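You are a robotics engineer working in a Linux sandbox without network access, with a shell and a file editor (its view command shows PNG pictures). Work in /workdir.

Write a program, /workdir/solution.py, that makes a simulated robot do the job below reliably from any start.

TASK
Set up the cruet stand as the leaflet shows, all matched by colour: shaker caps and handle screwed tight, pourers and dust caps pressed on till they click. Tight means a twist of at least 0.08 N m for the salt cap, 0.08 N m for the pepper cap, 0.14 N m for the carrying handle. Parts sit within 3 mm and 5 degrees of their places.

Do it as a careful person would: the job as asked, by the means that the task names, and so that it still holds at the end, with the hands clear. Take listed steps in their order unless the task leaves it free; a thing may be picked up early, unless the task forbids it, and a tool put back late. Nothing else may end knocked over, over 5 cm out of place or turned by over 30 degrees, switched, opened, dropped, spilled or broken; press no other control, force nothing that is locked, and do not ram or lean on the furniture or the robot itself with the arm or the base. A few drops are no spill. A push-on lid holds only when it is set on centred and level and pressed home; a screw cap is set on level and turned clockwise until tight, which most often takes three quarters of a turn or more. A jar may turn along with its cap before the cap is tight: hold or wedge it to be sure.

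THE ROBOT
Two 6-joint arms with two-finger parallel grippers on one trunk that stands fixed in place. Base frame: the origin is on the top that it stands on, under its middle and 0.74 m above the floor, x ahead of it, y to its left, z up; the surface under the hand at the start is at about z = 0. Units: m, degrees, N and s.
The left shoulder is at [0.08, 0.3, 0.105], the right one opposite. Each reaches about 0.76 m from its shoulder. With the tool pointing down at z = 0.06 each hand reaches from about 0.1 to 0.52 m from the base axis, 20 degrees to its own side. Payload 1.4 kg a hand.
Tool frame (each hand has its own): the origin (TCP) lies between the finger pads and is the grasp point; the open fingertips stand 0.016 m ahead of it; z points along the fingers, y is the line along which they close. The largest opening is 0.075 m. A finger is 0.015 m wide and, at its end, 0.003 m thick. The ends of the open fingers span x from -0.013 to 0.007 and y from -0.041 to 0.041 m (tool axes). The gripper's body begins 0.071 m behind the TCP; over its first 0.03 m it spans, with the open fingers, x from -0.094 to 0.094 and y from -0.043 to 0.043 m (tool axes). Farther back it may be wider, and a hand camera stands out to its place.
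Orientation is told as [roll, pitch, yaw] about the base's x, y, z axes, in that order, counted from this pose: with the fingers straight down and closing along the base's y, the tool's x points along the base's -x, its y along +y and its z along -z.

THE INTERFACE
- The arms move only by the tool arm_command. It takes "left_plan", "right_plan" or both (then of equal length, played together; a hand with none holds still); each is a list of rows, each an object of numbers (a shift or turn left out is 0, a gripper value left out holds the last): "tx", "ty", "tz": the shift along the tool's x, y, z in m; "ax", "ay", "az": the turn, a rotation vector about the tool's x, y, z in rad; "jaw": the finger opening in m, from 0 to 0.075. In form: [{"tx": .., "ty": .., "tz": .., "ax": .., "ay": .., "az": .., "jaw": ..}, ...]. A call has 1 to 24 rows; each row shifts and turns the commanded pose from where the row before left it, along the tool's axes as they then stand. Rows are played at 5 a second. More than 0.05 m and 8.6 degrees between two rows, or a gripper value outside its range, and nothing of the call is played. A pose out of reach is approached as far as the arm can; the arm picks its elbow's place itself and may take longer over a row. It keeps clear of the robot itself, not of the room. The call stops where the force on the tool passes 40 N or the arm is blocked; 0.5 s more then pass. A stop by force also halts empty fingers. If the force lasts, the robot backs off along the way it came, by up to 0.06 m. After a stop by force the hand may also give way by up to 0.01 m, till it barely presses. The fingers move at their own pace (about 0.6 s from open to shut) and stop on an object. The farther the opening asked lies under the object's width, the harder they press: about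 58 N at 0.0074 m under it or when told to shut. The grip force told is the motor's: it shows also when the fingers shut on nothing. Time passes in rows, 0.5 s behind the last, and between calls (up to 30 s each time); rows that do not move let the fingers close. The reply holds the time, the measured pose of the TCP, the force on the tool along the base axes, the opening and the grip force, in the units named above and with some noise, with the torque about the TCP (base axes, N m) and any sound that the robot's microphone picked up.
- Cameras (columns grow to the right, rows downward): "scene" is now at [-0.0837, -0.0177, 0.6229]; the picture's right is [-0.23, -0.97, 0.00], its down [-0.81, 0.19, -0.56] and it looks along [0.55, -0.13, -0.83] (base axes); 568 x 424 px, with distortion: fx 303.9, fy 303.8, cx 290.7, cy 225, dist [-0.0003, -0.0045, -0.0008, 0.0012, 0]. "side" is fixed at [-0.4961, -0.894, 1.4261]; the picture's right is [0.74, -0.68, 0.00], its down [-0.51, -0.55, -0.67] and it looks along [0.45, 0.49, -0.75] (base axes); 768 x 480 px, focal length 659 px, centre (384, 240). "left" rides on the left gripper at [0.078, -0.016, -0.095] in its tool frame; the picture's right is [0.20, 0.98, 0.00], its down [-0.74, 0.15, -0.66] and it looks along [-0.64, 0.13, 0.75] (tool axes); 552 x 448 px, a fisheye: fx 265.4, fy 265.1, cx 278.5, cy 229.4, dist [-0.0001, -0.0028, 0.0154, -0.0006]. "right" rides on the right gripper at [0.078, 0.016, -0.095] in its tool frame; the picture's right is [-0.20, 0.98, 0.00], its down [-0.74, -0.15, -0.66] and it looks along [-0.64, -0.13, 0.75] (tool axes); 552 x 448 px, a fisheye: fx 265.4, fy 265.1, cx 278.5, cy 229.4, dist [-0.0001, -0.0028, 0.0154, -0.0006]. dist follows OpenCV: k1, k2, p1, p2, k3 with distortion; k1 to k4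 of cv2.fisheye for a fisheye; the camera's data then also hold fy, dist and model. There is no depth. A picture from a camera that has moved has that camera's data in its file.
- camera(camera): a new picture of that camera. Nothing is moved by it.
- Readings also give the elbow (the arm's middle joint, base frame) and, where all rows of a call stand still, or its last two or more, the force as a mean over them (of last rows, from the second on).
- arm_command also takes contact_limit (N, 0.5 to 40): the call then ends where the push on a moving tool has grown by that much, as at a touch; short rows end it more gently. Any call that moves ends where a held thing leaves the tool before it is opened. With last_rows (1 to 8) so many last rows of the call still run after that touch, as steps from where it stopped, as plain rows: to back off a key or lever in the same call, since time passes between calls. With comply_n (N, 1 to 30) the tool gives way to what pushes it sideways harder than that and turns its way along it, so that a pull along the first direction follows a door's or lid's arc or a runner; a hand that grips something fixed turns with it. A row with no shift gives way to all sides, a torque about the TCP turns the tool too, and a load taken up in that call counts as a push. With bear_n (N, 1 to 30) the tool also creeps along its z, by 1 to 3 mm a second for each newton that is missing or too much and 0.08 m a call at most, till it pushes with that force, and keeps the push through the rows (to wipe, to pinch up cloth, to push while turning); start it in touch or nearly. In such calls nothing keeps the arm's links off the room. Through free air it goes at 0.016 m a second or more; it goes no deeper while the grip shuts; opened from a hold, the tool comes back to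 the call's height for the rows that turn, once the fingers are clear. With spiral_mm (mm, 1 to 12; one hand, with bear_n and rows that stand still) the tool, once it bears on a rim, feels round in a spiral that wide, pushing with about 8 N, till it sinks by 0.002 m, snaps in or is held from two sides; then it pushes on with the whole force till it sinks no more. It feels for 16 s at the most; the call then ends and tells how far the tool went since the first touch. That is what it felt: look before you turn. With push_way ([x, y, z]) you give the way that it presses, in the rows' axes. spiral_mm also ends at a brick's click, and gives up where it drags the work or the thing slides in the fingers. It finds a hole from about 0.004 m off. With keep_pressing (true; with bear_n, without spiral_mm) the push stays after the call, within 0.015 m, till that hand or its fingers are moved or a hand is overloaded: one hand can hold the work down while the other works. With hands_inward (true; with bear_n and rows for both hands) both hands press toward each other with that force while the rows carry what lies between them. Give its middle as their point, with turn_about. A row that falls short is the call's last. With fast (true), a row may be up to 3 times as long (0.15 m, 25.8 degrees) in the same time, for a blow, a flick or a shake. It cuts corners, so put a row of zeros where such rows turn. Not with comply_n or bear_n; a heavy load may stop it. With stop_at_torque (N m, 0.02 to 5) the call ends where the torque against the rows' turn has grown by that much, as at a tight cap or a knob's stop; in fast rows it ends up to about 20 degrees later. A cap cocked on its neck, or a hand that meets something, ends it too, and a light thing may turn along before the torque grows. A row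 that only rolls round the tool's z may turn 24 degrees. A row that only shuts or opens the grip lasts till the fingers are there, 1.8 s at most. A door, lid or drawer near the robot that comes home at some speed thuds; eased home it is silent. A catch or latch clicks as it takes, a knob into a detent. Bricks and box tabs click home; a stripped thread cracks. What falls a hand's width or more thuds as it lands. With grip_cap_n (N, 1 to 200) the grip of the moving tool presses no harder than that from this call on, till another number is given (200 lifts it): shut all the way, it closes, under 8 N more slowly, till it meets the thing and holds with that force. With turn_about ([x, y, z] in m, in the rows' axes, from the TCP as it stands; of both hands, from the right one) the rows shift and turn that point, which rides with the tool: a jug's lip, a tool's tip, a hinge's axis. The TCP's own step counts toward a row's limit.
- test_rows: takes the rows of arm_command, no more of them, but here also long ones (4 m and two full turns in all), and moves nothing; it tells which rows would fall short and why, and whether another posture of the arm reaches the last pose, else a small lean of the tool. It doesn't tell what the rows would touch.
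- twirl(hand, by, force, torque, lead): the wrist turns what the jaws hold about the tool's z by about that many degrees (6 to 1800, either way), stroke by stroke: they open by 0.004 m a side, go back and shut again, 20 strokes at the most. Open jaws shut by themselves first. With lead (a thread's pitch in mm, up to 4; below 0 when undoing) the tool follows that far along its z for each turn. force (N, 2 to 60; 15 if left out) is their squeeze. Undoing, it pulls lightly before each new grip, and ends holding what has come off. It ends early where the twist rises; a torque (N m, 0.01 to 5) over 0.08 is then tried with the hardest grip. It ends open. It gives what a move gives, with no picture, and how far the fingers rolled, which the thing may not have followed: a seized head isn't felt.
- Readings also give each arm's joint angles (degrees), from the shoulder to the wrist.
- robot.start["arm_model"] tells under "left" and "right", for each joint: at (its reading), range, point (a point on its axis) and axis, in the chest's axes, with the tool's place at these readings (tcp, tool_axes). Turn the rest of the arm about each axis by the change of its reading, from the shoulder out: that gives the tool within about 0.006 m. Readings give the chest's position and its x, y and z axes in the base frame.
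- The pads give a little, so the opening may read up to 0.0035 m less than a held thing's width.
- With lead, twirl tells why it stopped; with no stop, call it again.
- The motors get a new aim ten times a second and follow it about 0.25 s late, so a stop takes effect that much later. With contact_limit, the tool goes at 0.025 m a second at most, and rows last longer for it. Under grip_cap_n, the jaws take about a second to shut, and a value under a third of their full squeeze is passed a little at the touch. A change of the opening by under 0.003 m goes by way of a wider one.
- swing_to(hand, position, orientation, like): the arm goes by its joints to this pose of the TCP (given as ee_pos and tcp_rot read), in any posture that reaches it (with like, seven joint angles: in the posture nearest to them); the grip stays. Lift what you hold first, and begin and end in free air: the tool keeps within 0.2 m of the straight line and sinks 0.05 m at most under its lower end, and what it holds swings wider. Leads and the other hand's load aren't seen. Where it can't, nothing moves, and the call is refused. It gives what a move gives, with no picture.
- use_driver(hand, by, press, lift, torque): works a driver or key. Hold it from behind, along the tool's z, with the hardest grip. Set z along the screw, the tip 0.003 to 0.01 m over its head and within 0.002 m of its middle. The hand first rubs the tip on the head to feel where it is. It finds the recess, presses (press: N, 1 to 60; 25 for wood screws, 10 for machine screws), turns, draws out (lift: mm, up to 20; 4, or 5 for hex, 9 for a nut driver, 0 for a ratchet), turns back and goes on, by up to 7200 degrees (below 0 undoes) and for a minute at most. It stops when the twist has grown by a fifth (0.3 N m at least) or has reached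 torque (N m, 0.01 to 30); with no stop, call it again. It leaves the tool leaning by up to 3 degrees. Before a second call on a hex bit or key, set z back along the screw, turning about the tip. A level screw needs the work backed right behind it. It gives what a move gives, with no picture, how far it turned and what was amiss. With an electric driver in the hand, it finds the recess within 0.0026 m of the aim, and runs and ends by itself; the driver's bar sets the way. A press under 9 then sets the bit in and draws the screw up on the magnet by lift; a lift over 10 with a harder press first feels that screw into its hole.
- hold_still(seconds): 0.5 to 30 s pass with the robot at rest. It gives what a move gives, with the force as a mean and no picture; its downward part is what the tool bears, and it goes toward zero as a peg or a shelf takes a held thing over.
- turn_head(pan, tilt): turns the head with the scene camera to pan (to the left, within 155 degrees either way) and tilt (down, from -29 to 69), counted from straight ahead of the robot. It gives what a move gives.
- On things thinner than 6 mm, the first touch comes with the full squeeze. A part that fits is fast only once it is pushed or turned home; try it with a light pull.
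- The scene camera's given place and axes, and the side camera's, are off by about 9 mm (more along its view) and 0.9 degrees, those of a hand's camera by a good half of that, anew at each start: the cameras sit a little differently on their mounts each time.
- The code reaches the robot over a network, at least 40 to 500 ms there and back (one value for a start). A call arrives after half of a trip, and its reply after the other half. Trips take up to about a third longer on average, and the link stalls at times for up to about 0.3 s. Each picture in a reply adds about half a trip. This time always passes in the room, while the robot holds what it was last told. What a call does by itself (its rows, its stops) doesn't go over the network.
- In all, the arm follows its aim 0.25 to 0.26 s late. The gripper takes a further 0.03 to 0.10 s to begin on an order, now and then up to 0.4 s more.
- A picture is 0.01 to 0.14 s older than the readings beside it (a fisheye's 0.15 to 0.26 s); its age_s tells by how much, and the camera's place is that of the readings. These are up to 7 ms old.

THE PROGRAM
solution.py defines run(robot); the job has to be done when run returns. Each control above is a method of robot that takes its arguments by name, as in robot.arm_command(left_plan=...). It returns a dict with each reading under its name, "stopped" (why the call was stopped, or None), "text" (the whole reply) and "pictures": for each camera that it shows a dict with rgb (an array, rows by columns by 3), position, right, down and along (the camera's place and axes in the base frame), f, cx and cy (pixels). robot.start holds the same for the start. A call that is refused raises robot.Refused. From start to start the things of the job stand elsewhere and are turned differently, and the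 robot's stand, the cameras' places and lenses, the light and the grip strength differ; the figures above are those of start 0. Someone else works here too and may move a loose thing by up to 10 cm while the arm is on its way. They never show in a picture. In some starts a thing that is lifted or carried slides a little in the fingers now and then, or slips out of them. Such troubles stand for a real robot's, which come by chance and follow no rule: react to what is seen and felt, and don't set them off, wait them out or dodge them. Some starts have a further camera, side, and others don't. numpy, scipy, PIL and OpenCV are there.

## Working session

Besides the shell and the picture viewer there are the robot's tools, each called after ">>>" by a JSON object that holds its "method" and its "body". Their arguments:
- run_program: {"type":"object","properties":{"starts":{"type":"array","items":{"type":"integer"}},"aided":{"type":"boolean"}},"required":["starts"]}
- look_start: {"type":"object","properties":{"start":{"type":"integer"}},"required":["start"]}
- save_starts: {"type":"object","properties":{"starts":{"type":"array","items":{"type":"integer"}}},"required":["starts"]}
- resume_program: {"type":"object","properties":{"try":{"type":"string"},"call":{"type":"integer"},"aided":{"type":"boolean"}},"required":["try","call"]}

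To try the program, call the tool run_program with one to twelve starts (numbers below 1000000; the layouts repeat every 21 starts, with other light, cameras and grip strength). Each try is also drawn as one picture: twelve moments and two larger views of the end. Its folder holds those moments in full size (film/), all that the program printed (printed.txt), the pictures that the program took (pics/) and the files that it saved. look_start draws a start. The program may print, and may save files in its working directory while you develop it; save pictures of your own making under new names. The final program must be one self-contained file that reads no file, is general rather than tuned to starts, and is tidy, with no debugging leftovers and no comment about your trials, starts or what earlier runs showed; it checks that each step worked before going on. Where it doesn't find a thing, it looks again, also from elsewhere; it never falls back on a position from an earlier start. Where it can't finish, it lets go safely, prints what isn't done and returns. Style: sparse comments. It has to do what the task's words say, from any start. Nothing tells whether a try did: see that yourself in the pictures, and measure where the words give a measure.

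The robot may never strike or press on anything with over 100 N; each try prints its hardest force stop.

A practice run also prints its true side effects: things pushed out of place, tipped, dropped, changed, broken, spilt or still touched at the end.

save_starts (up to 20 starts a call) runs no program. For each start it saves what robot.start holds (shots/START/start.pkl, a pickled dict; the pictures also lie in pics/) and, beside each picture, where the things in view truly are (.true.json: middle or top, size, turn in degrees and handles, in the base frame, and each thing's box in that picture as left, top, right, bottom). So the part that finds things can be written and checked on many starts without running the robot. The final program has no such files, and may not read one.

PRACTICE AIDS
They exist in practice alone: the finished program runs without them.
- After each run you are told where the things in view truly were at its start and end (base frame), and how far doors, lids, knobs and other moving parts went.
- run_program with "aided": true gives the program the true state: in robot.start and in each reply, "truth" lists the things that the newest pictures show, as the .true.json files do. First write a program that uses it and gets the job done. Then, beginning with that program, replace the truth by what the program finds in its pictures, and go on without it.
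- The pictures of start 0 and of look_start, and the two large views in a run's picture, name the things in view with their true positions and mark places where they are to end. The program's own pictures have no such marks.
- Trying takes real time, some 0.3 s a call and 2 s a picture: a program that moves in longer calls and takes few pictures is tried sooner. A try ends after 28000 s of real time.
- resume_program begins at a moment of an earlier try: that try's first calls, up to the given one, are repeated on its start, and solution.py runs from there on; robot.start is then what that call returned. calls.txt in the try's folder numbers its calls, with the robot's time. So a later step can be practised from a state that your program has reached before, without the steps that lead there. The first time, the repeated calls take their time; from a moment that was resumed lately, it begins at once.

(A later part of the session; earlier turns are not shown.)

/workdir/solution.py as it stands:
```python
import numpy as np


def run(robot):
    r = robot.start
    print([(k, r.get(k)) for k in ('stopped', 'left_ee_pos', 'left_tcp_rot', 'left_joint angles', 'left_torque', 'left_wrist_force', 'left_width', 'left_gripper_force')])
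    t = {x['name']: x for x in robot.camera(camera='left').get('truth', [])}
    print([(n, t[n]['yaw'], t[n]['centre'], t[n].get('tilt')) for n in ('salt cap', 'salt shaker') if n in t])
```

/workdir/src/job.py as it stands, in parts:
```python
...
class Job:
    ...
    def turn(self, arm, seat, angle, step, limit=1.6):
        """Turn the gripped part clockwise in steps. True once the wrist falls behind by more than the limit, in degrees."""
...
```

>>> {"method": "resume_program", "body": {"try": "026_start273", "call": 259, "aided": true}}

```text
start 273: the program ran to its end; ended at 465 s after 1 calls; force stops 0; side effects: cr salt cap is still touched; picture: runs/028_start273/film.png
truly, at the start (base frame, m): oil cruet middle [0.49, 0.109, 0.071], turned 72.0 degrees; vinegar cruet middle [0.438, -0.201, 0.071], turned 30.0 degrees; salt shaker middle [0.361, 0.124, 0.047], turned -57.0 degrees; pepper shaker middle [0.396, -0.271, 0.047], turned 63.0 degrees; oil pourer middle [0.484, 0.285, 0.039], turned -79.0 degrees; oil dust cap middle [0.313, 0.208, 0.023], turned 167.0 degrees; vinegar pourer middle [0.484, -0.353, 0.039], turned -62.0 degrees; vinegar dust cap middle [0.324, -0.286, 0.023], turned 16.0 degrees; salt cap middle [0.225, 0.16, 0.02], turned -128.0 degrees; pepper cap middle [0.244, -0.252, 0.02], turned -33.0 degrees; carrying handle middle [0.244, -0.463, 0.113], turned -2.0 degrees; cruet base middle [0.407, -0.038, 0.032], turned -90.0 degrees; cruet board middle [0.367, -0.038, 0.019], turned -90.0 degrees; red striped towel middle [0.355, 0.582, 0.019], its own corners [[0.329, 0.669, 0.013], [0.264, 0.549, 0.001], [0.342, 0.473, 0.002], [0.528, 0.622, 0.002]], 31% lying open; cruet leaflet middle [0.661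, -0.004, 0.133], turned -91.0 degrees
truly, at the end (base frame, m): oil cruet middle [0.49, 0.109, 0.071], turned 72.0 degrees; vinegar cruet middle [0.438, -0.201, 0.071], turned 29.0 degrees; salt shaker middle [0.367, 0.02, 0.057], turned -4.0 degrees; pepper shaker middle [0.366, -0.095, 0.057], turned 0.0 degrees; oil pourer middle [0.484, 0.285, 0.039], turned -79.0 degrees; oil dust cap middle [0.313, 0.208, 0.023], turned 167.0 degrees; vinegar pourer middle [0.484, -0.353, 0.039], turned -63.0 degrees; vinegar dust cap middle [0.324, -0.286, 0.023], turned 16.0 degrees; salt cap middle [0.367, 0.02, 0.087], turned 59.0 degrees; pepper cap middle [0.244, -0.252, 0.02], turned -33.0 degrees; carrying handle middle [0.244, -0.463, 0.113], turned -2.0 degrees; cruet base middle [0.407, -0.038, 0.032], turned -90.0 degrees; cruet board middle [0.367, -0.038, 0.019], turned -90.0 degrees; cruet leaflet middle [0.661, -0.004, 0.133], turned -91.0 degrees
[('stopped', None), ('left_ee_pos', [0.3609, 0.0226, 0.0961]), ('left_tcp_rot', [2.1, -19.3, 4.1]), ('left_joint angles', [44.6, 26.5, 0.0, 77.5, 64.6, 105.8, 47.5]), ('left_torque', [0.11, -0.04, 0.2]), ('left_wrist_force', [3.4, -6.1, 5.5]), ('left_width', 0.0343), ('left_gripper_force', 20.9)]
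[('salt cap', 59.0, [0.367, 0.02, 0.087], 0), ('salt shaker', -4.0, [0.367, 0.02, 0.057], 0)]
```

>>> {"method": "resume_program", "body": {"try": "026_start273", "call": 261, "aided": true}}

```text
start 273: the program ran to its end; ended at 471 s after 1 calls; force stops 0; side effects: cr salt cap is still touched; picture: runs/029_start273/film.png
truly, at the start (base frame, m): oil cruet middle [0.49, 0.109, 0.071], turned 72.0 degrees; vinegar cruet middle [0.438, -0.201, 0.071], turned 30.0 degrees; salt shaker middle [0.361, 0.124, 0.047], turned -57.0 degrees; pepper shaker middle [0.396, -0.271, 0.047], turned 63.0 degrees; oil pourer middle [0.484, 0.285, 0.039], turned -79.0 degrees; oil dust cap middle [0.313, 0.208, 0.023], turned 167.0 degrees; vinegar pourer middle [0.484, -0.353, 0.039], turned -62.0 degrees; vinegar dust cap middle [0.324, -0.286, 0.023], turned 16.0 degrees; salt cap middle [0.225, 0.16, 0.02], turned -128.0 degrees; pepper cap middle [0.244, -0.252, 0.02], turned -33.0 degrees; carrying handle middle [0.244, -0.463, 0.113], turned -2.0 degrees; cruet base middle [0.407, -0.038, 0.032], turned -90.0 degrees; cruet board middle [0.367, -0.038, 0.019], turned -90.0 degrees; red striped towel middle [0.355, 0.582, 0.019], its own corners [[0.329, 0.669, 0.013], [0.264, 0.549, 0.001], [0.342, 0.473, 0.002], [0.528, 0.622, 0.002]], 31% lying open; cruet leaflet middle [0.661, -0.004, 0.133], turned -91.0 degrees
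truly, at the end (base frame, m): oil cruet middle [0.49, 0.109, 0.071], turned 72.0 degrees; vinegar cruet middle [0.438, -0.201, 0.071], turned 29.0 degrees; salt shaker middle [0.367, 0.019, 0.057], turned -2.0 degrees; pepper shaker middle [0.366, -0.095, 0.057], turned 0.0 degrees; oil pourer middle [0.484, 0.285, 0.039], turned -79.0 degrees; oil dust cap middle [0.313, 0.208, 0.023], turned 167.0 degrees; vinegar pourer middle [0.484, -0.353, 0.039], turned -63.0 degrees; vinegar dust cap middle [0.324, -0.286, 0.023], turned 16.0 degrees; salt cap middle [0.367, 0.019, 0.088], turned 61.0 degrees; pepper cap middle [0.244, -0.252, 0.02], turned -33.0 degrees; carrying handle middle [0.244, -0.463, 0.113], turned -2.0 degrees; cruet base middle [0.407, -0.038, 0.032], turned -90.0 degrees; cruet board middle [0.367, -0.038, 0.019], turned -90.0 degrees; cruet leaflet middle [0.661, -0.004, 0.133], turned -91.0 degrees
[('stopped', None), ('left_ee_pos', [0.3535, 0.0459, 0.0955]), ('left_tcp_rot', [0.8, -14.0, -55.8]), ('left_joint angles', [41.3, 22.4, 0.0, 83.6, 60.3, 87.3, -14.1]), ('left_torque', [0.09, -0.01, 0.08]), ('left_wrist_force', [-3.1, 1.9, 3.0]), ('left_width', 0.0118), ('left_gripper_force', 0.9)]
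[('salt cap', 61.0, [0.367, 0.019, 0.088], 1), ('salt shaker', -2.0, [0.367, 0.019, 0.057], 1)]
```

```bash
cd /workdir && cp old/final_024.py solution.py
cat src/job.py | sed -n 1,300p
```

```text
# ---- The job

IN_HAND = np.r_[0.001, 0.0002, 0.001, np.radians([0.3, 2, 0.3])]
HOVER = 0.010


class Job:
    def __init__(self, robot):
        self.bench = bench = Bench(robot)
        self.belief = belief = bench.belief
        steps = [[] for _ in range(5)]
        for side, spice, tint, liquid, hue in ((1, 'salt', BLUE, 'oil', GREEN), (-1, 'pepper', DARK, 'vinegar', RED)):
            shaker, cap = [Thing(belief, f'{spice} {kind}', kind, tint) for kind in ('shaker', 'cap')]
            cruet, pourer, dust_cap = [Thing(belief, f'{liquid} {kind}', kind, hue) for kind in ('cruet', 'pourer', 'dust cap')]
            steps[0].append(Seat(shaker, bench.base, (-40, 58 * side, 10), 18))
            steps[1].append(Seat(cap, shaker, (0, 0, 57.3), 12.7, rest=8, pitch=3))
            steps[2].append(Seat(cruet, bench.base, (36, 58 * side, 10), 18))
            steps[3].append(Seat(pourer, cruet, (0, 0, 104), 14, snaps=True))
            steps[4].append(Seat(dust_cap, pourer, (0, 0, 41), 13, snaps=True))
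        handle = Thing(belief, 'carrying handle', 'handle', METAL)
        self.seats = sum(steps, []) + [Seat(handle, bench.base, (0, 0, 28), 12, rest=4.5, pitch=1)]
        bench.things = [seat.thing for seat in self.seats]
        self.finder = Finder(bench, self.seats)
        self.origin = None

    def work(self):
        self.prepare()
        self.finder.update()
        for _ in range(3):
            for seat in self.seats:
                if not seat.done:
                    self.complete(seat)
            self.recover()
            for seat in self.seats:
                seat.done = seat.done and seat.home()
            if all(seat.done for seat in self.seats):
                return

    def prepare(self):
        bench = self.bench
        for arm, view in zip(bench.arms, bench.views_from(*bench.arms)):
            view.shapes = []
            self.belief.align([view], arm.fingers, [])
        self.clear_hands()

    def complete(self, seat):
        self.bench.fitting = seat
        for attempt in range(8):
            try:
                if attempt:
                    self.recover(seat.thing)
                trace('==', seat.thing.name)
                if seat.stuck or not seat.entered():
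                    self.insert(self.fetch(seat), seat)
                (self.screw if seat.pitch else self.press)(seat)
                seat.done = True
                trace('DONE', seat=seat)
                return
            except Exception as trouble:
                print(f'{seat.thing.name}: {trouble}')
                isinstance(trouble, Trouble) or traceback.print_exc()  # trace(
                trace('TROUBLE', str(trouble))
        raise Trouble(f'the {seat.thing.name} could not be fitted')

    def recover(self, *suspects):
        self.empty_hands()
        self.clear_hands()
        self.finder.update(*suspects)

    def empty_hands(self):
        for arm in self.bench.arms:
            for step in (self.regain, self.put_back, self.lower):
                try:
                    if arm.load and arm.width > 0.002:
                        step(arm)
                except Trouble as trouble:
                    print(trouble)
            if arm.load:
                arm.load.local = arm.load = None
            if arm.grip:
                self.release(arm)

    def regain(self, arm):
        """Lift the load clear and find out how it now hangs in the fingers."""
        arm.pass_through([raised(arm.pose(), dz) for dz in (0.015, 0.03)], 0.3)
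        self.check_hold(arm, None, slides=np.arange(0, 0.7 * arm.load.shape.high[2], 0.01), sigma=spread(2, 3, 6, 6))

    def put_back(self, arm):
        bench, thing, R = self.bench, arm.load, self.origin[:3, :3]
        level = bench.resting(thing.shape, R, apply(self.origin, thing.shape.middle))
        for T in [self.origin] * bool(gap(level, self.origin)[0] < 0.01) + list(free_places(bench, thing, [R, *thing.attitudes(45)])):
            try:
                return self.put_down(arm, T)
            except Trouble:
                if not arm.load or arm.width < 0.002:
                    raise

    def lower(self, arm):
        """With no better place to be reached, the load goes down where it is."""
        thing = arm.load
        drop = self.bench.resting(thing.shape, thing.pose()[:3, :3], thing.centre())[2, 3] - thing.pose()[2, 3]
        arm.pass_through(raised(arm.pose(), np.linspace(0, drop, 8)), 0.15)

    def clear_hands(self):
        for arm in self.bench.arms:
            if not self.bench.parked(arm):
                self.bench.rise(arm)
        for arm in self.bench.arms:
            self.bench.park(arm)

    def finish(self):
        for _ in range(3):
            try:
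                self.empty_hands()
                self.clear_hands()
                break
            except Exception as trouble:
                print(trouble)
        undone = [seat.thing.name for seat in self.seats if not seat.done]
        twists = ', '.join(f'{seat.thing.name} {seat.twist:.2f} N m' for seat in self.seats if seat.pitch)
        print('Not done: ' + ', '.join(undone) if undone else f'The cruet stand is set up. Twists felt: {twists}.')

    def expect(self, thing, *cameras, guesses=(), needed=True):
        """Look, and make sure that the thing shows where it should. Unless it is needed, it may be out of sight."""
        sightings = self.bench.look(*cameras, thing=thing, guesses=guesses)
        own = [s for s in sightings if s.body is thing]
        trace('      sees', thing.name, [(round(s.support, 2), round(s.filled, 2), round(s.share, 2)) for s in own], level=2)
        if not any(map(plausible, own)) and (needed or any(s.share > 0.6 for s in own)):
            raise Trouble(f'the {thing.name} is not seen where it should be')
        return sightings

    # Grasping

    def reach_for(self, arm, thing, grip, goal, tolerance):
        """Bring the open fingers round the thing; goal() is the tool's pose by the latest estimate."""
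        bench, shift = self.bench, np.zeros(3)
        bench.park(bench.other(arm))
        bench.open_to(arm, grip.opening())
        bench.travel(arm, arm.solve(backed(goal(), STANDOFF)))
        arm.grip = grip
        self.expect(thing, arm)
        for attempt in range(6):
            T = pose(shift) @ goal()
            arm.follow([arm.line(backed(T, 0.015)), arm.line(T, backed(T, 0.015))], 0.3)
            self.expect(thing, arm)
            miss = (inv(arm.pose()) @ goal())[:3, 3]
            trace('reach miss', miss * 1000)
            if np.all(np.abs(miss) < vec(*tolerance) / 1000 * (1 + attempt / 8)):
                return
            if attempt and miss[2] > 0.006:
                break
            shift += 0.6 * arm.pose()[:3, :3] @ miss
        raise Trouble(f'the fingers do not come to rest round the {thing.name}')

    def close_on(self, arm, thing, squeeze):
        arm.set_jaw(0, squeeze)
        trace('width', arm.width * 1000, arm.grip.width * 1000)
        if not -0.0045 < arm.width - arm.grip.width < 0.003 + 0.2 * (arm.grip.span - arm.grip.width) * bool(arm.grip.period):
            raise Trouble(f'the {thing.name} is not well between the fingers')

    def attach(self, arm, thing):
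        """Take it that the closing fingers have centred the thing and squared it up."""
        grip, L = arm.grip, inv(arm.pose()) @ thing.pose()
        contact = apply(L, (grip.height + 0.005) * UP) * (1, 0, 1)
        axis = unit(L[:3, 2] * (1, 0, 1))
        R = expm(np.cross(L[:3, 2], axis)) @ L[:3, :3]
        if grip.period:
            R = R @ rotz(wrap(np.degrees(np.arctan2(-R[1, 0], R[1, 1])), grip.period))
        thing.put(arm.pose() @ pose(contact - (grip.height + 0.005) * axis, R), np.r_[0.0015, 0.0006, 0.0015, np.radians([1, 2, 1])], arm)
        arm.load, arm.held = thing, arm.width

    def pick(self, arm, thing, grip, hold):
        bench = self.bench
        trace('pick', arm.side, grip.lean, grip.height * 1000)
        thing.tried.append((arm, grip))
        thing.axis = thing.pose()[:3, 2]
        thing.loosen(spread(1, 0, 0, 1))
        bench.park(bench.other(arm))
        above = [q for q in bench.exits(arm, arm.solve(thing.pose() @ hold)) if arm.chain.fk(q)[2, 3] > thing.centre()[2] + 0.11]
        above = [q for q in above if bench.clearance(arm, q[None], arm.OPEN)[0][0] > 0.02]
        if above:
            bench.open_to(arm, arm.OPEN)
            bench.travel(arm, above[0])
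            sightings = self.expect(thing, arm, None, needed=False)
            for body in {s.body for s in sightings if s.share > 0.8} - {s.body for s in sightings if plausible(s)} - {bench.board}:
                raise Trouble(f'the {body.name} is not where it was')
        self.reach_for(arm, thing, grip, lambda: thing.pose() @ hold, (2.2, 3.5, 1.8) if thing.weight < 0.5 else (3, 4, 3))
        self.close_on(arm, thing, thing.squeeze)
        self.origin = thing.pose()
        self.attach(arm, thing)
        arm.glide(raised(arm.pose(), 0.03))
        self.check_hold(arm)

    def check_hold(self, arm, *others, slides=None, sigma=IN_HAND * (4, 4, 4, 2, 1.5, 2)):
        """Look at the load, which may have slid down in the fingers or, as a second camera can tell, up."""
        thing, down = arm.load, unit(-arm.pose()[2, :3] * (1, 0, 1))
        thing.loosen(IN_HAND)
        if slides is None:
            ways = (1, -1) if others else (1,)
            slides = [way * slide for slide in (0.005, 0.015, 0.025) for way in ways if slide < 0.6 * thing.shape.high[2]]
        guesses = [(arm.pose() @ pose(slide * down) @ thing.local, sigma, arm) for slide in slides]
        before = thing.local  # trace(
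        self.expect(thing, arm, *others, guesses=guesses)
        trace('   hold changed', 1000 * (apply(thing.local, thing.shape.middle) - apply(before, thing.shape.middle)), gap(before, thing.local)[1], level=1)

    def detach(self, arm, T, sigma, host):
        arm.load.put(T, sigma, host)
        arm.load = None

    def release(self, arm):
        arm.ease()
        arm.set_jaw(max(arm.grip.opening(False), arm.width))
        arm.grip = None
        arm.pass_through([backed(arm.pose(), STANDOFF * k / 5) for k in range(1, 6)], 0.5)

    def put_down(self, arm, T):
        bench, thing = self.bench, arm.load
        T = T @ best_spin(bench, arm, T, 0.03)
        bench.travel(arm, arm.solve(raised(T, 0.03) @ inv(thing.local)))
        try:
            self.check_hold(arm)
        except Trouble as trouble:
            print(trouble)
        arm.glide(raised(T, -0.002) @ inv(thing.local), 0.12, push=1, at=apply(thing.local, thing.shape.middle))
        self.detach(arm, bench.resting(thing.shape, T[:3, :3], thing.centre()), spread(3, 0.5, 1, 5), bench.board)
        thing.axis = T[:3, 2]
        self.release(arm)
        self.expect(thing, arm, None)

    def fetch(self, seat):
        bench, thing, lift = self.bench, seat.thing, seat.depth + 0.02
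        for _ in range(5):
            if not thing.known() or not seat.host.known():
                raise Trouble(f'the {thing.name} or its seat has not been found')
            plan = plan_grasp(bench, thing, thing.grips, seat.pose(), lift)
            arm, grip, hold, *place = plan or plan_regrasp(bench, thing, seat.pose(), lift)
            self.pick(arm, thing, grip, hold)
            seat.reset()
            if not place:
                return arm
            self.put_down(arm, place[0])
        raise Trouble(f'the {thing.name} cannot be turned upright')

    # Fitting

    def watch(self, arm, points, unlike):
        """The other hand is brought to look at the points from the side, clear of where the arm goes next; failing that, the head looks."""
        bench, other = self.bench, self.bench.other(arm)
        through = [b for b in bench.scene() if b.shape.distance(apply(inv(b.pose()), points)).min() < 0.003]
        low = raised(arm.pose(), -0.035)
        arm.ahead = arm.eased([low, backed(low, STANDOFF)])
        try:
            return other if bench.peer(other, points, 0.16, 22, through=through, unlike=[arm.camera.pose()[:3, 3], *unlike]) else None
        finally:
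            arm.ahead = []

    def jostled(self, body):
        while body is not self.bench.board:
            body.loosen(spread(1, 0.05, 0.02, 0.7) if body is self.bench.base else spread(0.3, 0.1, 0.1, 1.5))
            body = body.carrier

    def insert(self, arm, seat):
        bench, thing, eyes = self.bench, seat.thing, []
        spin = best_spin(bench, arm, seat.pose(), seat.depth + 0.02)

        def posture(height, shift=(0, 0)):
            return arm.solve(seat.pose() @ pose((*shift, height)) @ spin @ inv(thing.local))

        bench.travel(arm, arm.lifted(posture(seat.depth + 0.02), 0.012))
        self.check_hold(arm)
        self.expect(seat.host, arm, None, needed=False)
        for attempt in range(9):
            if attempt % 3 == 0:
                arm.follow([np.array([arm.posture(), posture(seat.depth + 0.02)])], 0.2)
                mouth = apply(seat.pose(), (seat.depth + 0.01) * UP)
                watcher = self.watch(arm, around(mouth, 0.8 * thing.shape.blocks[0][1][0], 0.013), eyes)
                eyes = [bench.other(arm).camera.pose()[:3, 3]]
                self.check_hold(arm, watcher)
            shift = bench.random.normal(0, 0.0006, 2) * (attempt > 1)
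            for again in range(5):
                arm.settle(arm.lifted(posture(seat.depth, shift), HOVER), thing.local[:3, 3])
                self.check_hold(arm, watcher)
                entry = arm.chain.fk(arm.lifted(arm.posture(), seat.depth - seat.height())) @ thing.local
                miss = inv(seat.pose() @ pose((*shift, 0))) @ entry
                trace('entry miss', miss[:2, 3] * 1000, 'tilt %.1f yaw %.1f' % (tilt_of(miss), yaw_of(miss @ inv(spin))), 'h %.1f' % (1000 * (seat.height() - seat.depth)), seat=seat)
                if norm(miss[:2, 3]) < 0.0009 + 0.0002 * again:
                    break
            arm.follow([np.array([arm.posture(), arm.lifted(arm.posture(), seat.depth - 0.008 - seat.height())])], 0.06)
            trace('in 8', seat=seat)
            arm.follow([np.array([arm.posture(), posture(seat.rest - 0.001)])], 0.06, push=1.5, at=thing.local[:3, 3])
            self.jostled(seat.host)
            self.check_hold(arm, watcher)
            trace('down', seat=seat)
            if seat.clicked() or seat.entered(1):
                return self.leave(arm, seat, watcher)
            arm.glide(raised(arm.pose(), seat.depth + 0.02 - min(seat.height(), seat.depth)), 0.15)
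        raise Trouble(f'the {thing.name} does not go in')
```

```bash
cd /workdir && grep -n turn_head runs/026_start278/calls.txt | awk '{printf "%s:%s ", $1,$2}'; echo; awk 'NR>=780 && NR<=1130' runs/026_start278/calls.txt | awk '{printf "%s:%.0f:%s ", $1,$2,substr($4,1,1)} END{print ""}'
```

```text
9:9:13.0 26:26:67.7 184:184:400.3 189:189:410.1 920:920:1667.8 925:925:1678.0 944:944:1710.0 948:948:1719.4 967:967:1752.4 971:971:1761.0 995:995:1811.4 999:999:1820.1 1354:1354:2569.6 1356:1356:2572.5 
780:1439:a 781:1442:a 782:1442:c 783:1443:c 784:1444:a 785:1446:a 786:1447:a 787:1449:a 788:1449:c 789:1449:c 790:1454:a 791:1458:a 792:1458:c 793:1458:c 794:1460:a 795:1462:a 796:1462:c 797:1465:a 798:1466:c 799:1468:a 800:1470:a 801:1470:c 802:1475:a 803:1475:c 804:1476:c 805:1476:c 806:1478:a 807:1479:a 808:1480:s 809:1486:a 810:1486:c 811:1486:c 812:1489:a 813:1491:a 814:1493:a 815:1495:a 816:1496:c 817:1496:c 818:1498:s 819:1500:a 820:1502:a 821:1502:c 822:1502:c 823:1505:a 824:1507:a 825:1510:a 826:1512:a 827:1514:a 828:1516:a 829:1516:c 830:1516:c 831:1520:a 832:1523:a 833:1524:c 834:1524:c 835:1526:a 836:1528:a 837:1529:a 838:1531:a 839:1532:s 840:1534:a 841:1534:c 842:1534:c 843:1540:a 844:1541:a 845:1543:a 846:1543:c 847:1546:a 848:1546:c 849:1549:a 850:1549:c 851:1551:a 852:1553:a 853:1554:a 854:1555:a 855:1557:a 856:1557:c 857:1562:a 858:1564:a 859:1564:c 860:1565:c 861:1566:a 862:1568:a 863:1568:c 864:1571:a 865:1571:c 866:1574:a 867:1576:a 868:1576:c 869:1580:a 870:1580:c 871:1581:c 872:1581:c 873:1583:a 874:1585:a 875:1590:a 876:1591:c 877:1591:c 878:1593:a 879:1595:a 880:1597:a 881:1600:a 882:1600:c 883:1600:c 884:1603:a 885:1606:a 886:1606:c 887:1606:c 888:1609:a 889:1610:a 890:1611:s 891:1613:a 892:1613:c 893:1614:c 894:1618:a 895:1620:a 896:1621:a 897:1626:a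 898:1629:a 899:1630:c 900:1633:a 901:1633:c 902:1636:a 903:1637:c 904:1638:s 905:1641:a 906:1641:c 907:1644:a 908:1645:c 909:1648:a 910:1648:c 911:1651:a 912:1652:c 913:1653:s 914:1654:a 915:1655:a 916:1657:a 917:1659:a 918:1665:a 919:1667:a 920:1668:t 921:1668:c 922:1671:a 923:1675:a 924:1676:c 925:1678:t 926:1682:a 927:1688:a 928:1689:a 929:1690:c 930:1691:s 931:1692:a 932:1692:c 933:1693:s 934:1694:a 935:1695:c 936:1696:s 937:1696:a 938:1697:a 939:1698:s 940:1700:a 941:1702:a 942:1708:a 943:1709:a 944:1710:t 945:1710:c 946:1716:a 947:1717:c 948:1719:t 949:1724:a 950:1729:a 951:1731:a 952:1731:c 953:1732:s 954:1733:a 955:1734:c 956:1735:s 957:1736:a 958:1736:c 959:1737:s 960:1738:a 961:1739:a 962:1740:s 963:1742:a 964:1744:a 965:1750:a 966:1751:a 967:1752:t 968:1753:c 969:1758:a 970:1759:c 971:1761:t 972:1765:a 973:1771:a 974:1772:a 975:1773:c 976:1776:a 977:1777:c 978:1780:a 979:1780:c 980:1783:a 981:1784:c 982:1787:a 983:1788:c 984:1792:a 985:1792:c 986:1795:a 987:1795:c 988:1796:s 989:1798:a 990:1798:a 991:1800:a 992:1803:a 993:1808:a 994:1810:a 995:1811:t 996:1812:c 997:1817:a 998:1818:c 999:1820:t 1000:1824:a 1001:1830:a 1002:1831:a 1003:1832:c 1004:1835:a 1005:1835:c 1006:1838:a 1007:1839:c 1008:1840:a 1009:1842:a 1010:1843:c 1011:1850:a 1012:1852:a 1013:1852:c 1014:1854:c 1015:1854:c 1016:1856:a 1017:1861:a 1018:1862:c 1019:1862:c 1020:1866:a 1021:1869:a 1022:1869:c 1023:1869:c 1024:1874:a 1025:1875:s 1026:1877:a 1027:1879:a 1028:1881:a 1029:1883:a 1030:1885:a 1031:1887:a 1032:1887:c 1033:1888:c 1034:1893:a 1035:1895:a 1036:1896:c 1037:1896:c 1038:1901:a 1039:1903:a 1040:1904:a 1041:1905:a 1042:1907:a 1043:1908:c 1044:1908:c 1045:1914:a 1046:1915:a 1047:1921:a 1048:1923:a 1049:1923:c 1050:1924:s 1051:1928:a 1052:1929:c 1053:1932:a 1054:1933:c 1055:1935:a 1056:1940:a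 1057:1942:a 1058:1943:a 1059:1944:a 1060:1946:a 1061:1947:c 1062:1947:c 1063:1950:a 1064:1956:a 1065:1958:a 1066:1959:c 1067:1963:a 1068:1964:c 1069:1967:a 1070:1968:c 1071:1970:a 1072:1974:a 1073:1976:a 1074:1978:a 1075:1979:a 1076:1981:a 1077:1981:c 1078:1982:c 1079:1985:a 1080:1986:s 1081:1992:a 1082:1994:a 1083:1995:c 1084:1999:a 1085:1999:c 1086:2003:a 1087:2003:c 1088:2006:a 1089:2010:a 1090:2012:a 1091:2014:a 1092:2015:a 1093:2017:a 1094:2017:c 1095:2017:c 1096:2021:a 1097:2027:a 1098:2030:a 1099:2030:c 1100:2034:a 1101:2035:c 1102:2038:a 1103:2039:c 1104:2041:a 1105:2045:a 1106:2048:a 1107:2049:a 1108:2050:a 1109:2051:s 1110:2053:a 1111:2053:c 1112:2054:c 1113:2058:a 1114:2063:a 1115:2065:a 1116:2065:c 1117:2069:a 1118:2070:c 1119:2074:a 1120:2074:c 1121:2076:a 1122:2080:a 1123:2083:a 1124:2084:a 1125:2085:a 1126:2087:a 1127:2087:c 1128:2088:c 1129:2092:a 1130:2098:a 
```

```bash
cd /workdir && python3 tools/pv.py 4 r026_start278 899 901 906 912 921 929 932 935 952 975 979 987 1003 1005 1007 1010 && cp out/m.png out/m1.png; python3 tools/pv.py 4 r026_start278 60 80 100 120 140 160 175 182 185 200 220 240 && cp out/m.png out/m2.png;  awk 'NR>=20 && NR<=260' runs/026_start278/calls.txt | awk '{printf "%s:%.0f:%s ", $1,$2,substr($4,1,1)} END{print ""}'
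```

```text
20:52:a 21:56:a 22:56:c 23:62:a 24:64:a 25:65:c 26:68:t 27:70:a 28:73:a 29:74:c 30:74:c 31:76:a 32:77:a 33:78:c 34:80:a 35:81:c 36:83:a 37:85:a 38:85:c 39:91:a 40:91:c 41:92:c 42:92:c 43:95:a 44:103:a 45:104:c 46:104:c 47:108:s 48:110:a 49:112:a 50:114:a 51:116:a 52:118:a 53:120:a 54:122:a 55:123:c 56:123:c 57:129:a 58:131:a 59:133:a 60:135:a 61:136:c 62:136:c 63:143:a 64:146:a 65:147:c 66:147:c 67:153:s 68:155:a 69:157:a 70:160:a 71:160:c 72:160:c 73:166:a 74:169:a 75:170:c 76:170:c 77:175:a 78:177:a 79:179:a 80:181:a 81:182:c 82:182:c 83:189:a 84:192:a 85:192:c 86:193:c 87:198:a 88:200:a 89:206:a 90:206:c 91:206:c 92:211:s 93:213:a 94:215:a 95:217:a 96:219:a 97:221:a 98:223:a 99:224:c 100:224:c 101:232:a 102:235:a 103:235:c 104:235:c 105:241:a 106:243:a 107:245:a 108:247:a 109:248:c 110:248:c 111:253:a 112:256:a 113:257:c 114:257:c 115:261:s 116:263:a 117:265:a 118:267:a 119:268:c 120:268:c 121:274:a 122:278:a 123:278:c 124:278:c 125:285:a 126:286:a 127:292:a 128:294:a 129:295:c 130:295:c 131:299:a 132:301:a 133:303:a 134:304:c 135:304:c 136:308:a 137:311:a 138:312:c 139:312:c 140:316:a 141:317:s 142:319:a 143:321:a 144:323:a 145:323:c 146:324:c 147:330:a 148:332:a 149:333:c 150:333:c 151:337:a 152:340:a 153:340:c 154:340:c 155:345:a 156:348:a 157:350:a 158:352:a 159:354:a 160:356:a 161:356:c 162:356:c 163:359:s 164:362:a 165:365:a 166:365:c 167:366:c 168:370:a 169:373:a 170:373:c 171:373:c 172:379:a 173:380:c 174:383:a 175:384:a 176:386:a 177:387:a 178:388:c 179:388:c 180:391:a 181:393:a 182:396:a 183:399:a 184:400:t 185:401:c 186:404:a 187:407:a 188:407:c 189:410:t 190:412:a 191:413:c 192:413:c 193:414:a 194:416:a 195:417:c 196:418:s 197:420:a 198:421:c 199:422:a 200:424:a 201:425:c 202:430:a 203:430:c 204:431:c 205:431:c 206:434:a 207:438:a 208:439:c 209:439:c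 210:442:a 211:445:a 212:447:a 213:449:a 214:451:a 215:453:a 216:455:a 217:455:c 218:455:c 219:459:a 220:461:a 221:462:s 222:464:a 223:465:c 224:465:c 225:469:a 226:472:a 227:473:c 228:473:c 229:476:a 230:477:a 231:479:a 232:480:c 233:480:c 234:485:a 235:486:s 236:489:a 237:489:c 238:489:c 239:491:a 240:492:a 241:493:c 242:496:a 243:496:c 244:498:a 245:500:a 246:500:c 247:505:a 248:506:c 249:507:c 250:507:c 251:509:a 252:510:a 253:515:a 254:516:c 255:516:c 256:520:a 257:522:a 258:524:a 259:524:c 260:525:c 
```

View /workdir/out/m1.png

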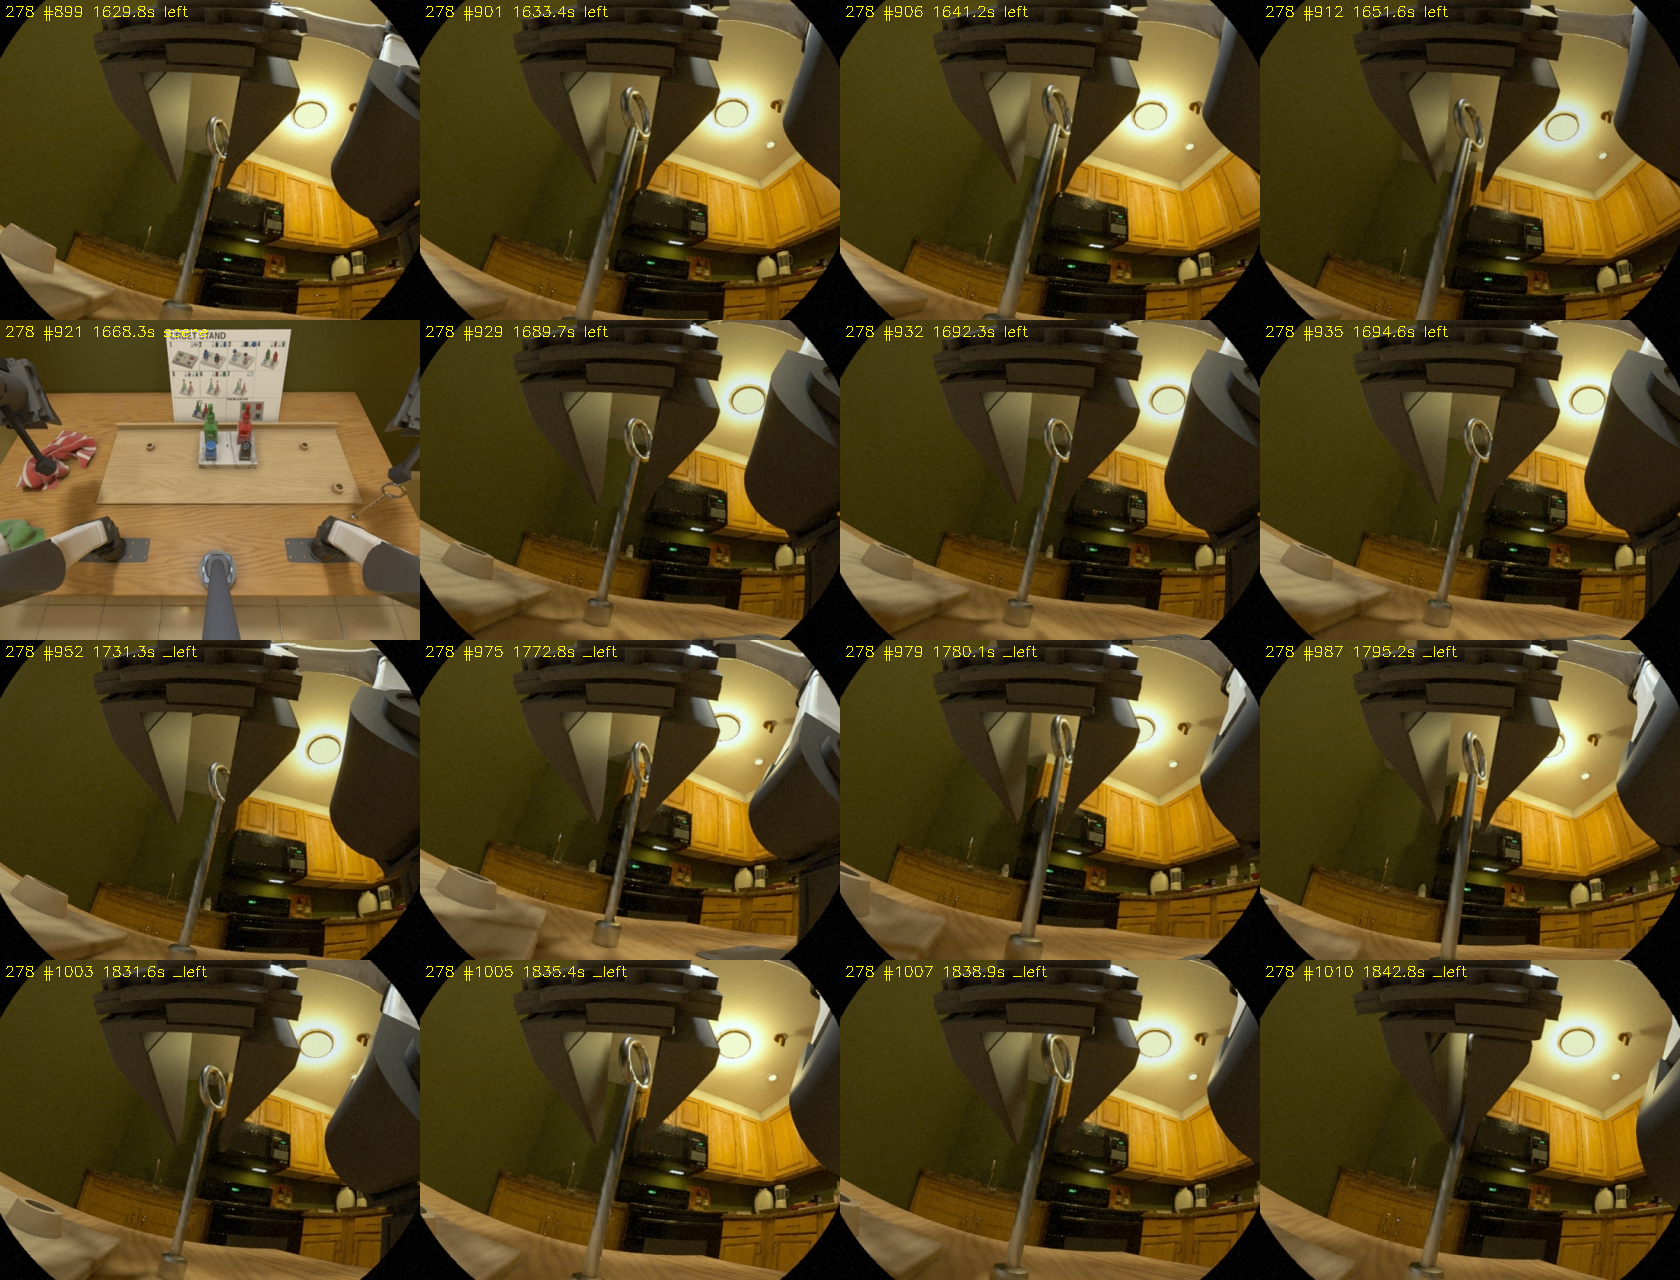

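View /workdir/out/m2.png

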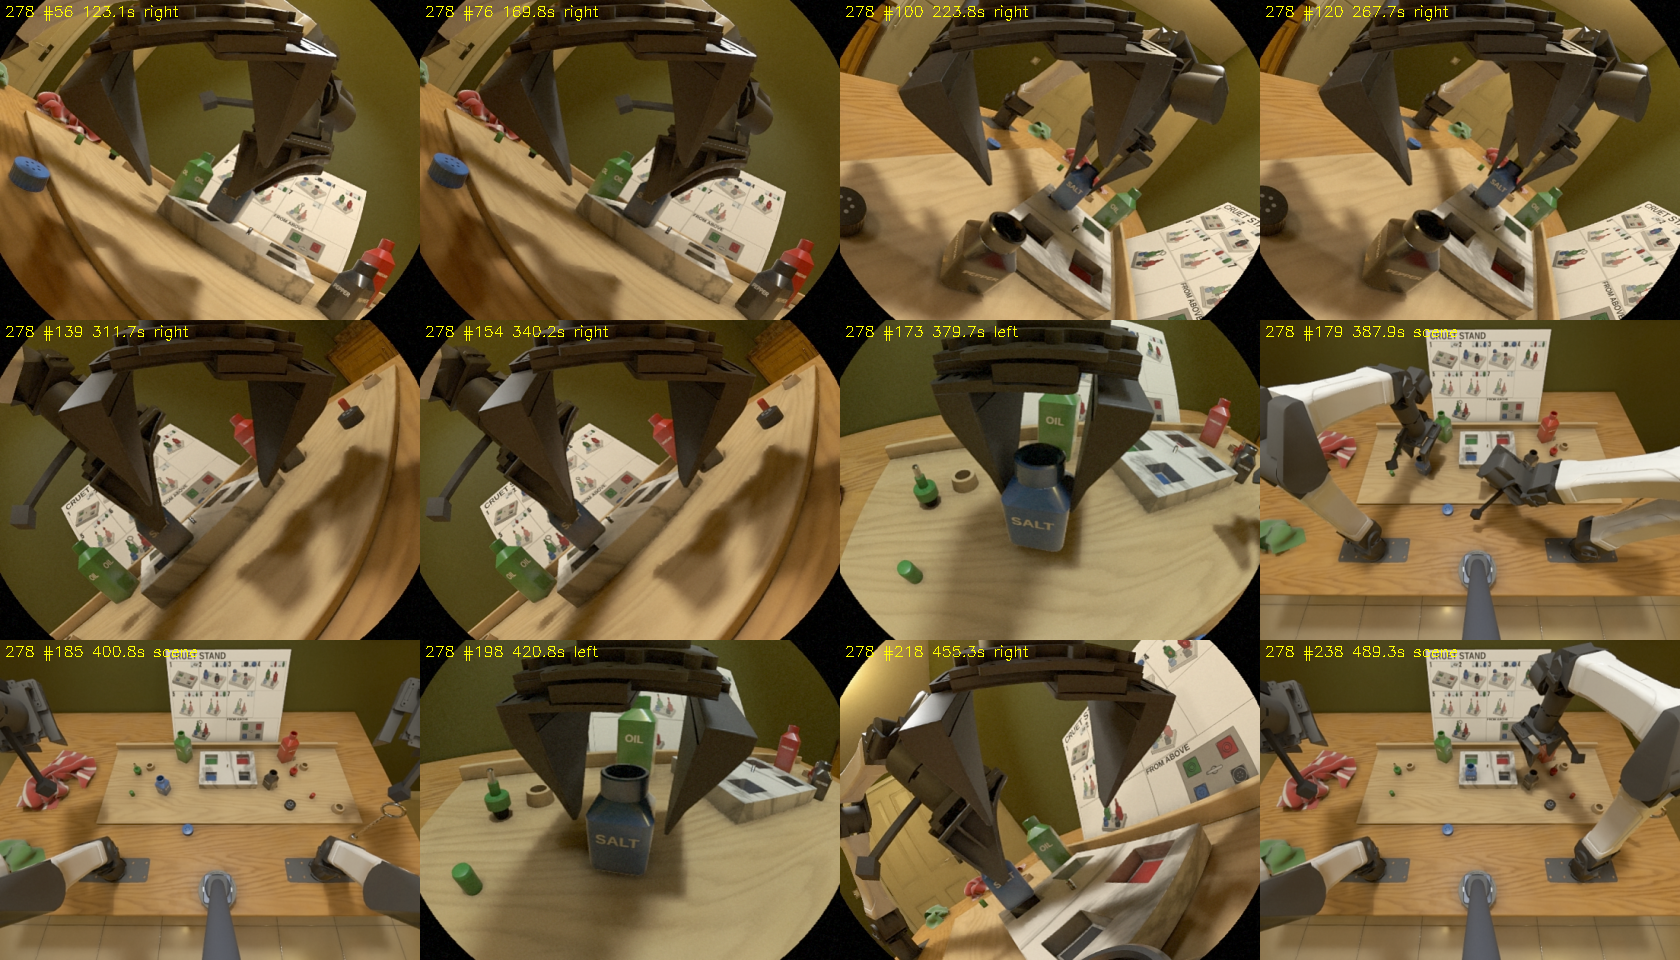

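```bash
cd /workdir && grep -n "class Seat" -A62 src/things.py; grep -n "def turn" -A24 src/job.py; grep -n "def screw(" -A18 src/job.py; grep -h "TEXT" runs/02[15]_start*/trace.txt | sed 's/.*TEXT//' | sed 's/[0-9.]\+/N/g' | cut -c1-100 | sort | uniq -c | sort -rn | head -20; diff -r src old/src_024 | head
```

```text
70:class Seat:
71-    """Where a part belongs on its host, how deep it goes in and how high it rests until it is fastened, in mm."""
72-
73-    def __init__(self, thing, host, at, depth, rest=0, pitch=0, snaps=False):
74-        self.thing, self.host, self.local = thing, host, pose(np.divide(at, 1000))
75-        self.depth, self.rest, self.pitch = vec(depth, rest, pitch) / 1000
76-        self.snaps, self.done = snaps, False
77-        self.reset()
78-
79-    def reset(self):
80-        self.stuck, self.turned, self.twist, self.clicks = False, 0.0, 0.0, 0
81-
82-    def pose(self):
83-        return self.host.pose() @ self.local
84-
85-    def miss(self):
86-        """Where the part is, counted from its seat."""
87-        return inv(self.pose()) @ self.thing.pose()
88-
89-    def height(self):
90-        return self.miss()[2, 3]
91-
92-    def level(self, height=None):
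93-        """The pose on the seat's axis at a height, by default the part's own, turned as the part is."""
94-        M = self.miss()
95-        yaw = yaw_of(M) - (wrap(yaw_of(M), 90) if self.thing.symmetry == 90 else 0)
96-        return self.pose() @ pose((M[2, 3] if height is None else height) * UP, rotz(yaw))
97-
98-    def clicked(self):
99-        return self.snaps and self.clicks > 0
100-
101-    def entered(self, slack=2):
102-        if not self.thing.known() or not self.host.known():
103-            return False
104-        M = self.miss()
105-        return -0.003 * slack < M[2, 3] < self.depth - 0.002 and norm(M[:2, 3]) < 0.003 * slack and tilt_of(M) < 8 * slack
106-
107-    def home(self):
108-        if self.snaps:
109-            return self.entered() and self.clicked() and self.height() < 0.005
110-        return self.entered() and self.height() < 0.0028 and tilt_of(self.miss()) < 4.5
343:    def turn(self, arm, seat, angle, step, limit=1.6):
344-        """Turn the gripped part clockwise in steps. True once the wrist falls behind by more than the limit, in degrees."""
345-        bench, thing, frame = self.bench, seat.thing, seat.level()
346-        angles = np.arange(angle + 1.0)
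347-        path, margins = arm.chain.ik(frame @ pose(np.outer(-seat.pitch * angles / 360, UP), rotz(-angles)) @ inv(frame) @ arm.pose())
348-        room = bench.clearance(arm, path[::5], arm.grip.opening(False), spare=[thing])[0]
349-        free = (margins[::5] > 1.5) & (room > min(room[0], 0.004) - 0.003)
350-        last, turned, held = 5 * (np.argmin(np.r_[free, False]) - 1), 0, 0
351-        while turned < last and held < 2:
352-            goal = min(turned + (min(step, 5) if held else step), last)
353-            reply = arm.follow([path[turned:goal + 1]], 0.8, push=3, at=apply(inv(arm.pose()), frame[:3, 3]))
354-            lag = -np.degrees(logm(arm.chain.fk(path[goal])[:3, :3] @ arm.pose()[:3, :3].T))[2]
355-            turned, held = goal, (held + 1 + (lag > 3.3)) * (lag > limit)
356-            seat.twist = np.radians(lag) * arm.STIFFNESS[5]
357-            trace('turn', turned, 'lag', lag, 'M', reply[arm.side + '_torque'][2], 'w', arm.width * 1000, seat=seat)
358-            if reply['stopped']:
359-                break
360-        sunk = min(seat.pitch * turned / 360, seat.height())
361-        thing.put(seat.level(seat.height() - sunk) @ rotation(-turned), spread(0.3, 1, 0.3, 4), seat.host)
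362-        self.jostled(seat.host)
363-        return held > 1
364-
365-    def stroke(self, seat, grips, squeeze, *pace):
366-        arm, grip, hold, angle = plan_stroke(self.bench, seat, grips)
367-        trace('stroke', arm.side, grip.lean, grip.height * 1000, angle)
374:    def screw(self, seat):
375-        thing = seat.thing
376-        if thing.kind == 'handle':
377-            return self.screw_handle(seat)
378-        for count in range(12):
379-            arm, tight = self.stroke(seat, SEATED_GRIPS['cap'], 24 + 4 * max(count - 6, 0), 30)
380-            thing.loosen(spread(0, 2 * tight, 0, 0))
381-            self.expect(thing, arm)
382-            trace('stroke done', tight, seat=seat)
383-            if tight and seat.height() < 0.0025:
384-                return
385-        seat.stuck = seat.height() > 0.006
386-        raise Trouble(f'the {thing.name} does not get tight')
387-
388-    def screw_handle(self, seat):
389-        """Spin the handle by its rod for as long as the ring follows, then tighten it by the ring."""
390-        thing, by_ring = seat.thing, False
391-        for _ in range(40):
392-            before = yaw_of(seat.miss())
     88   snap 
      3  stopped in row N (left hand): the arm was blocked; the commanded pose is now the measured one  
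      2  stopped in row N (left hand): the held thing left the tool; the commanded pose is now the measured 
```

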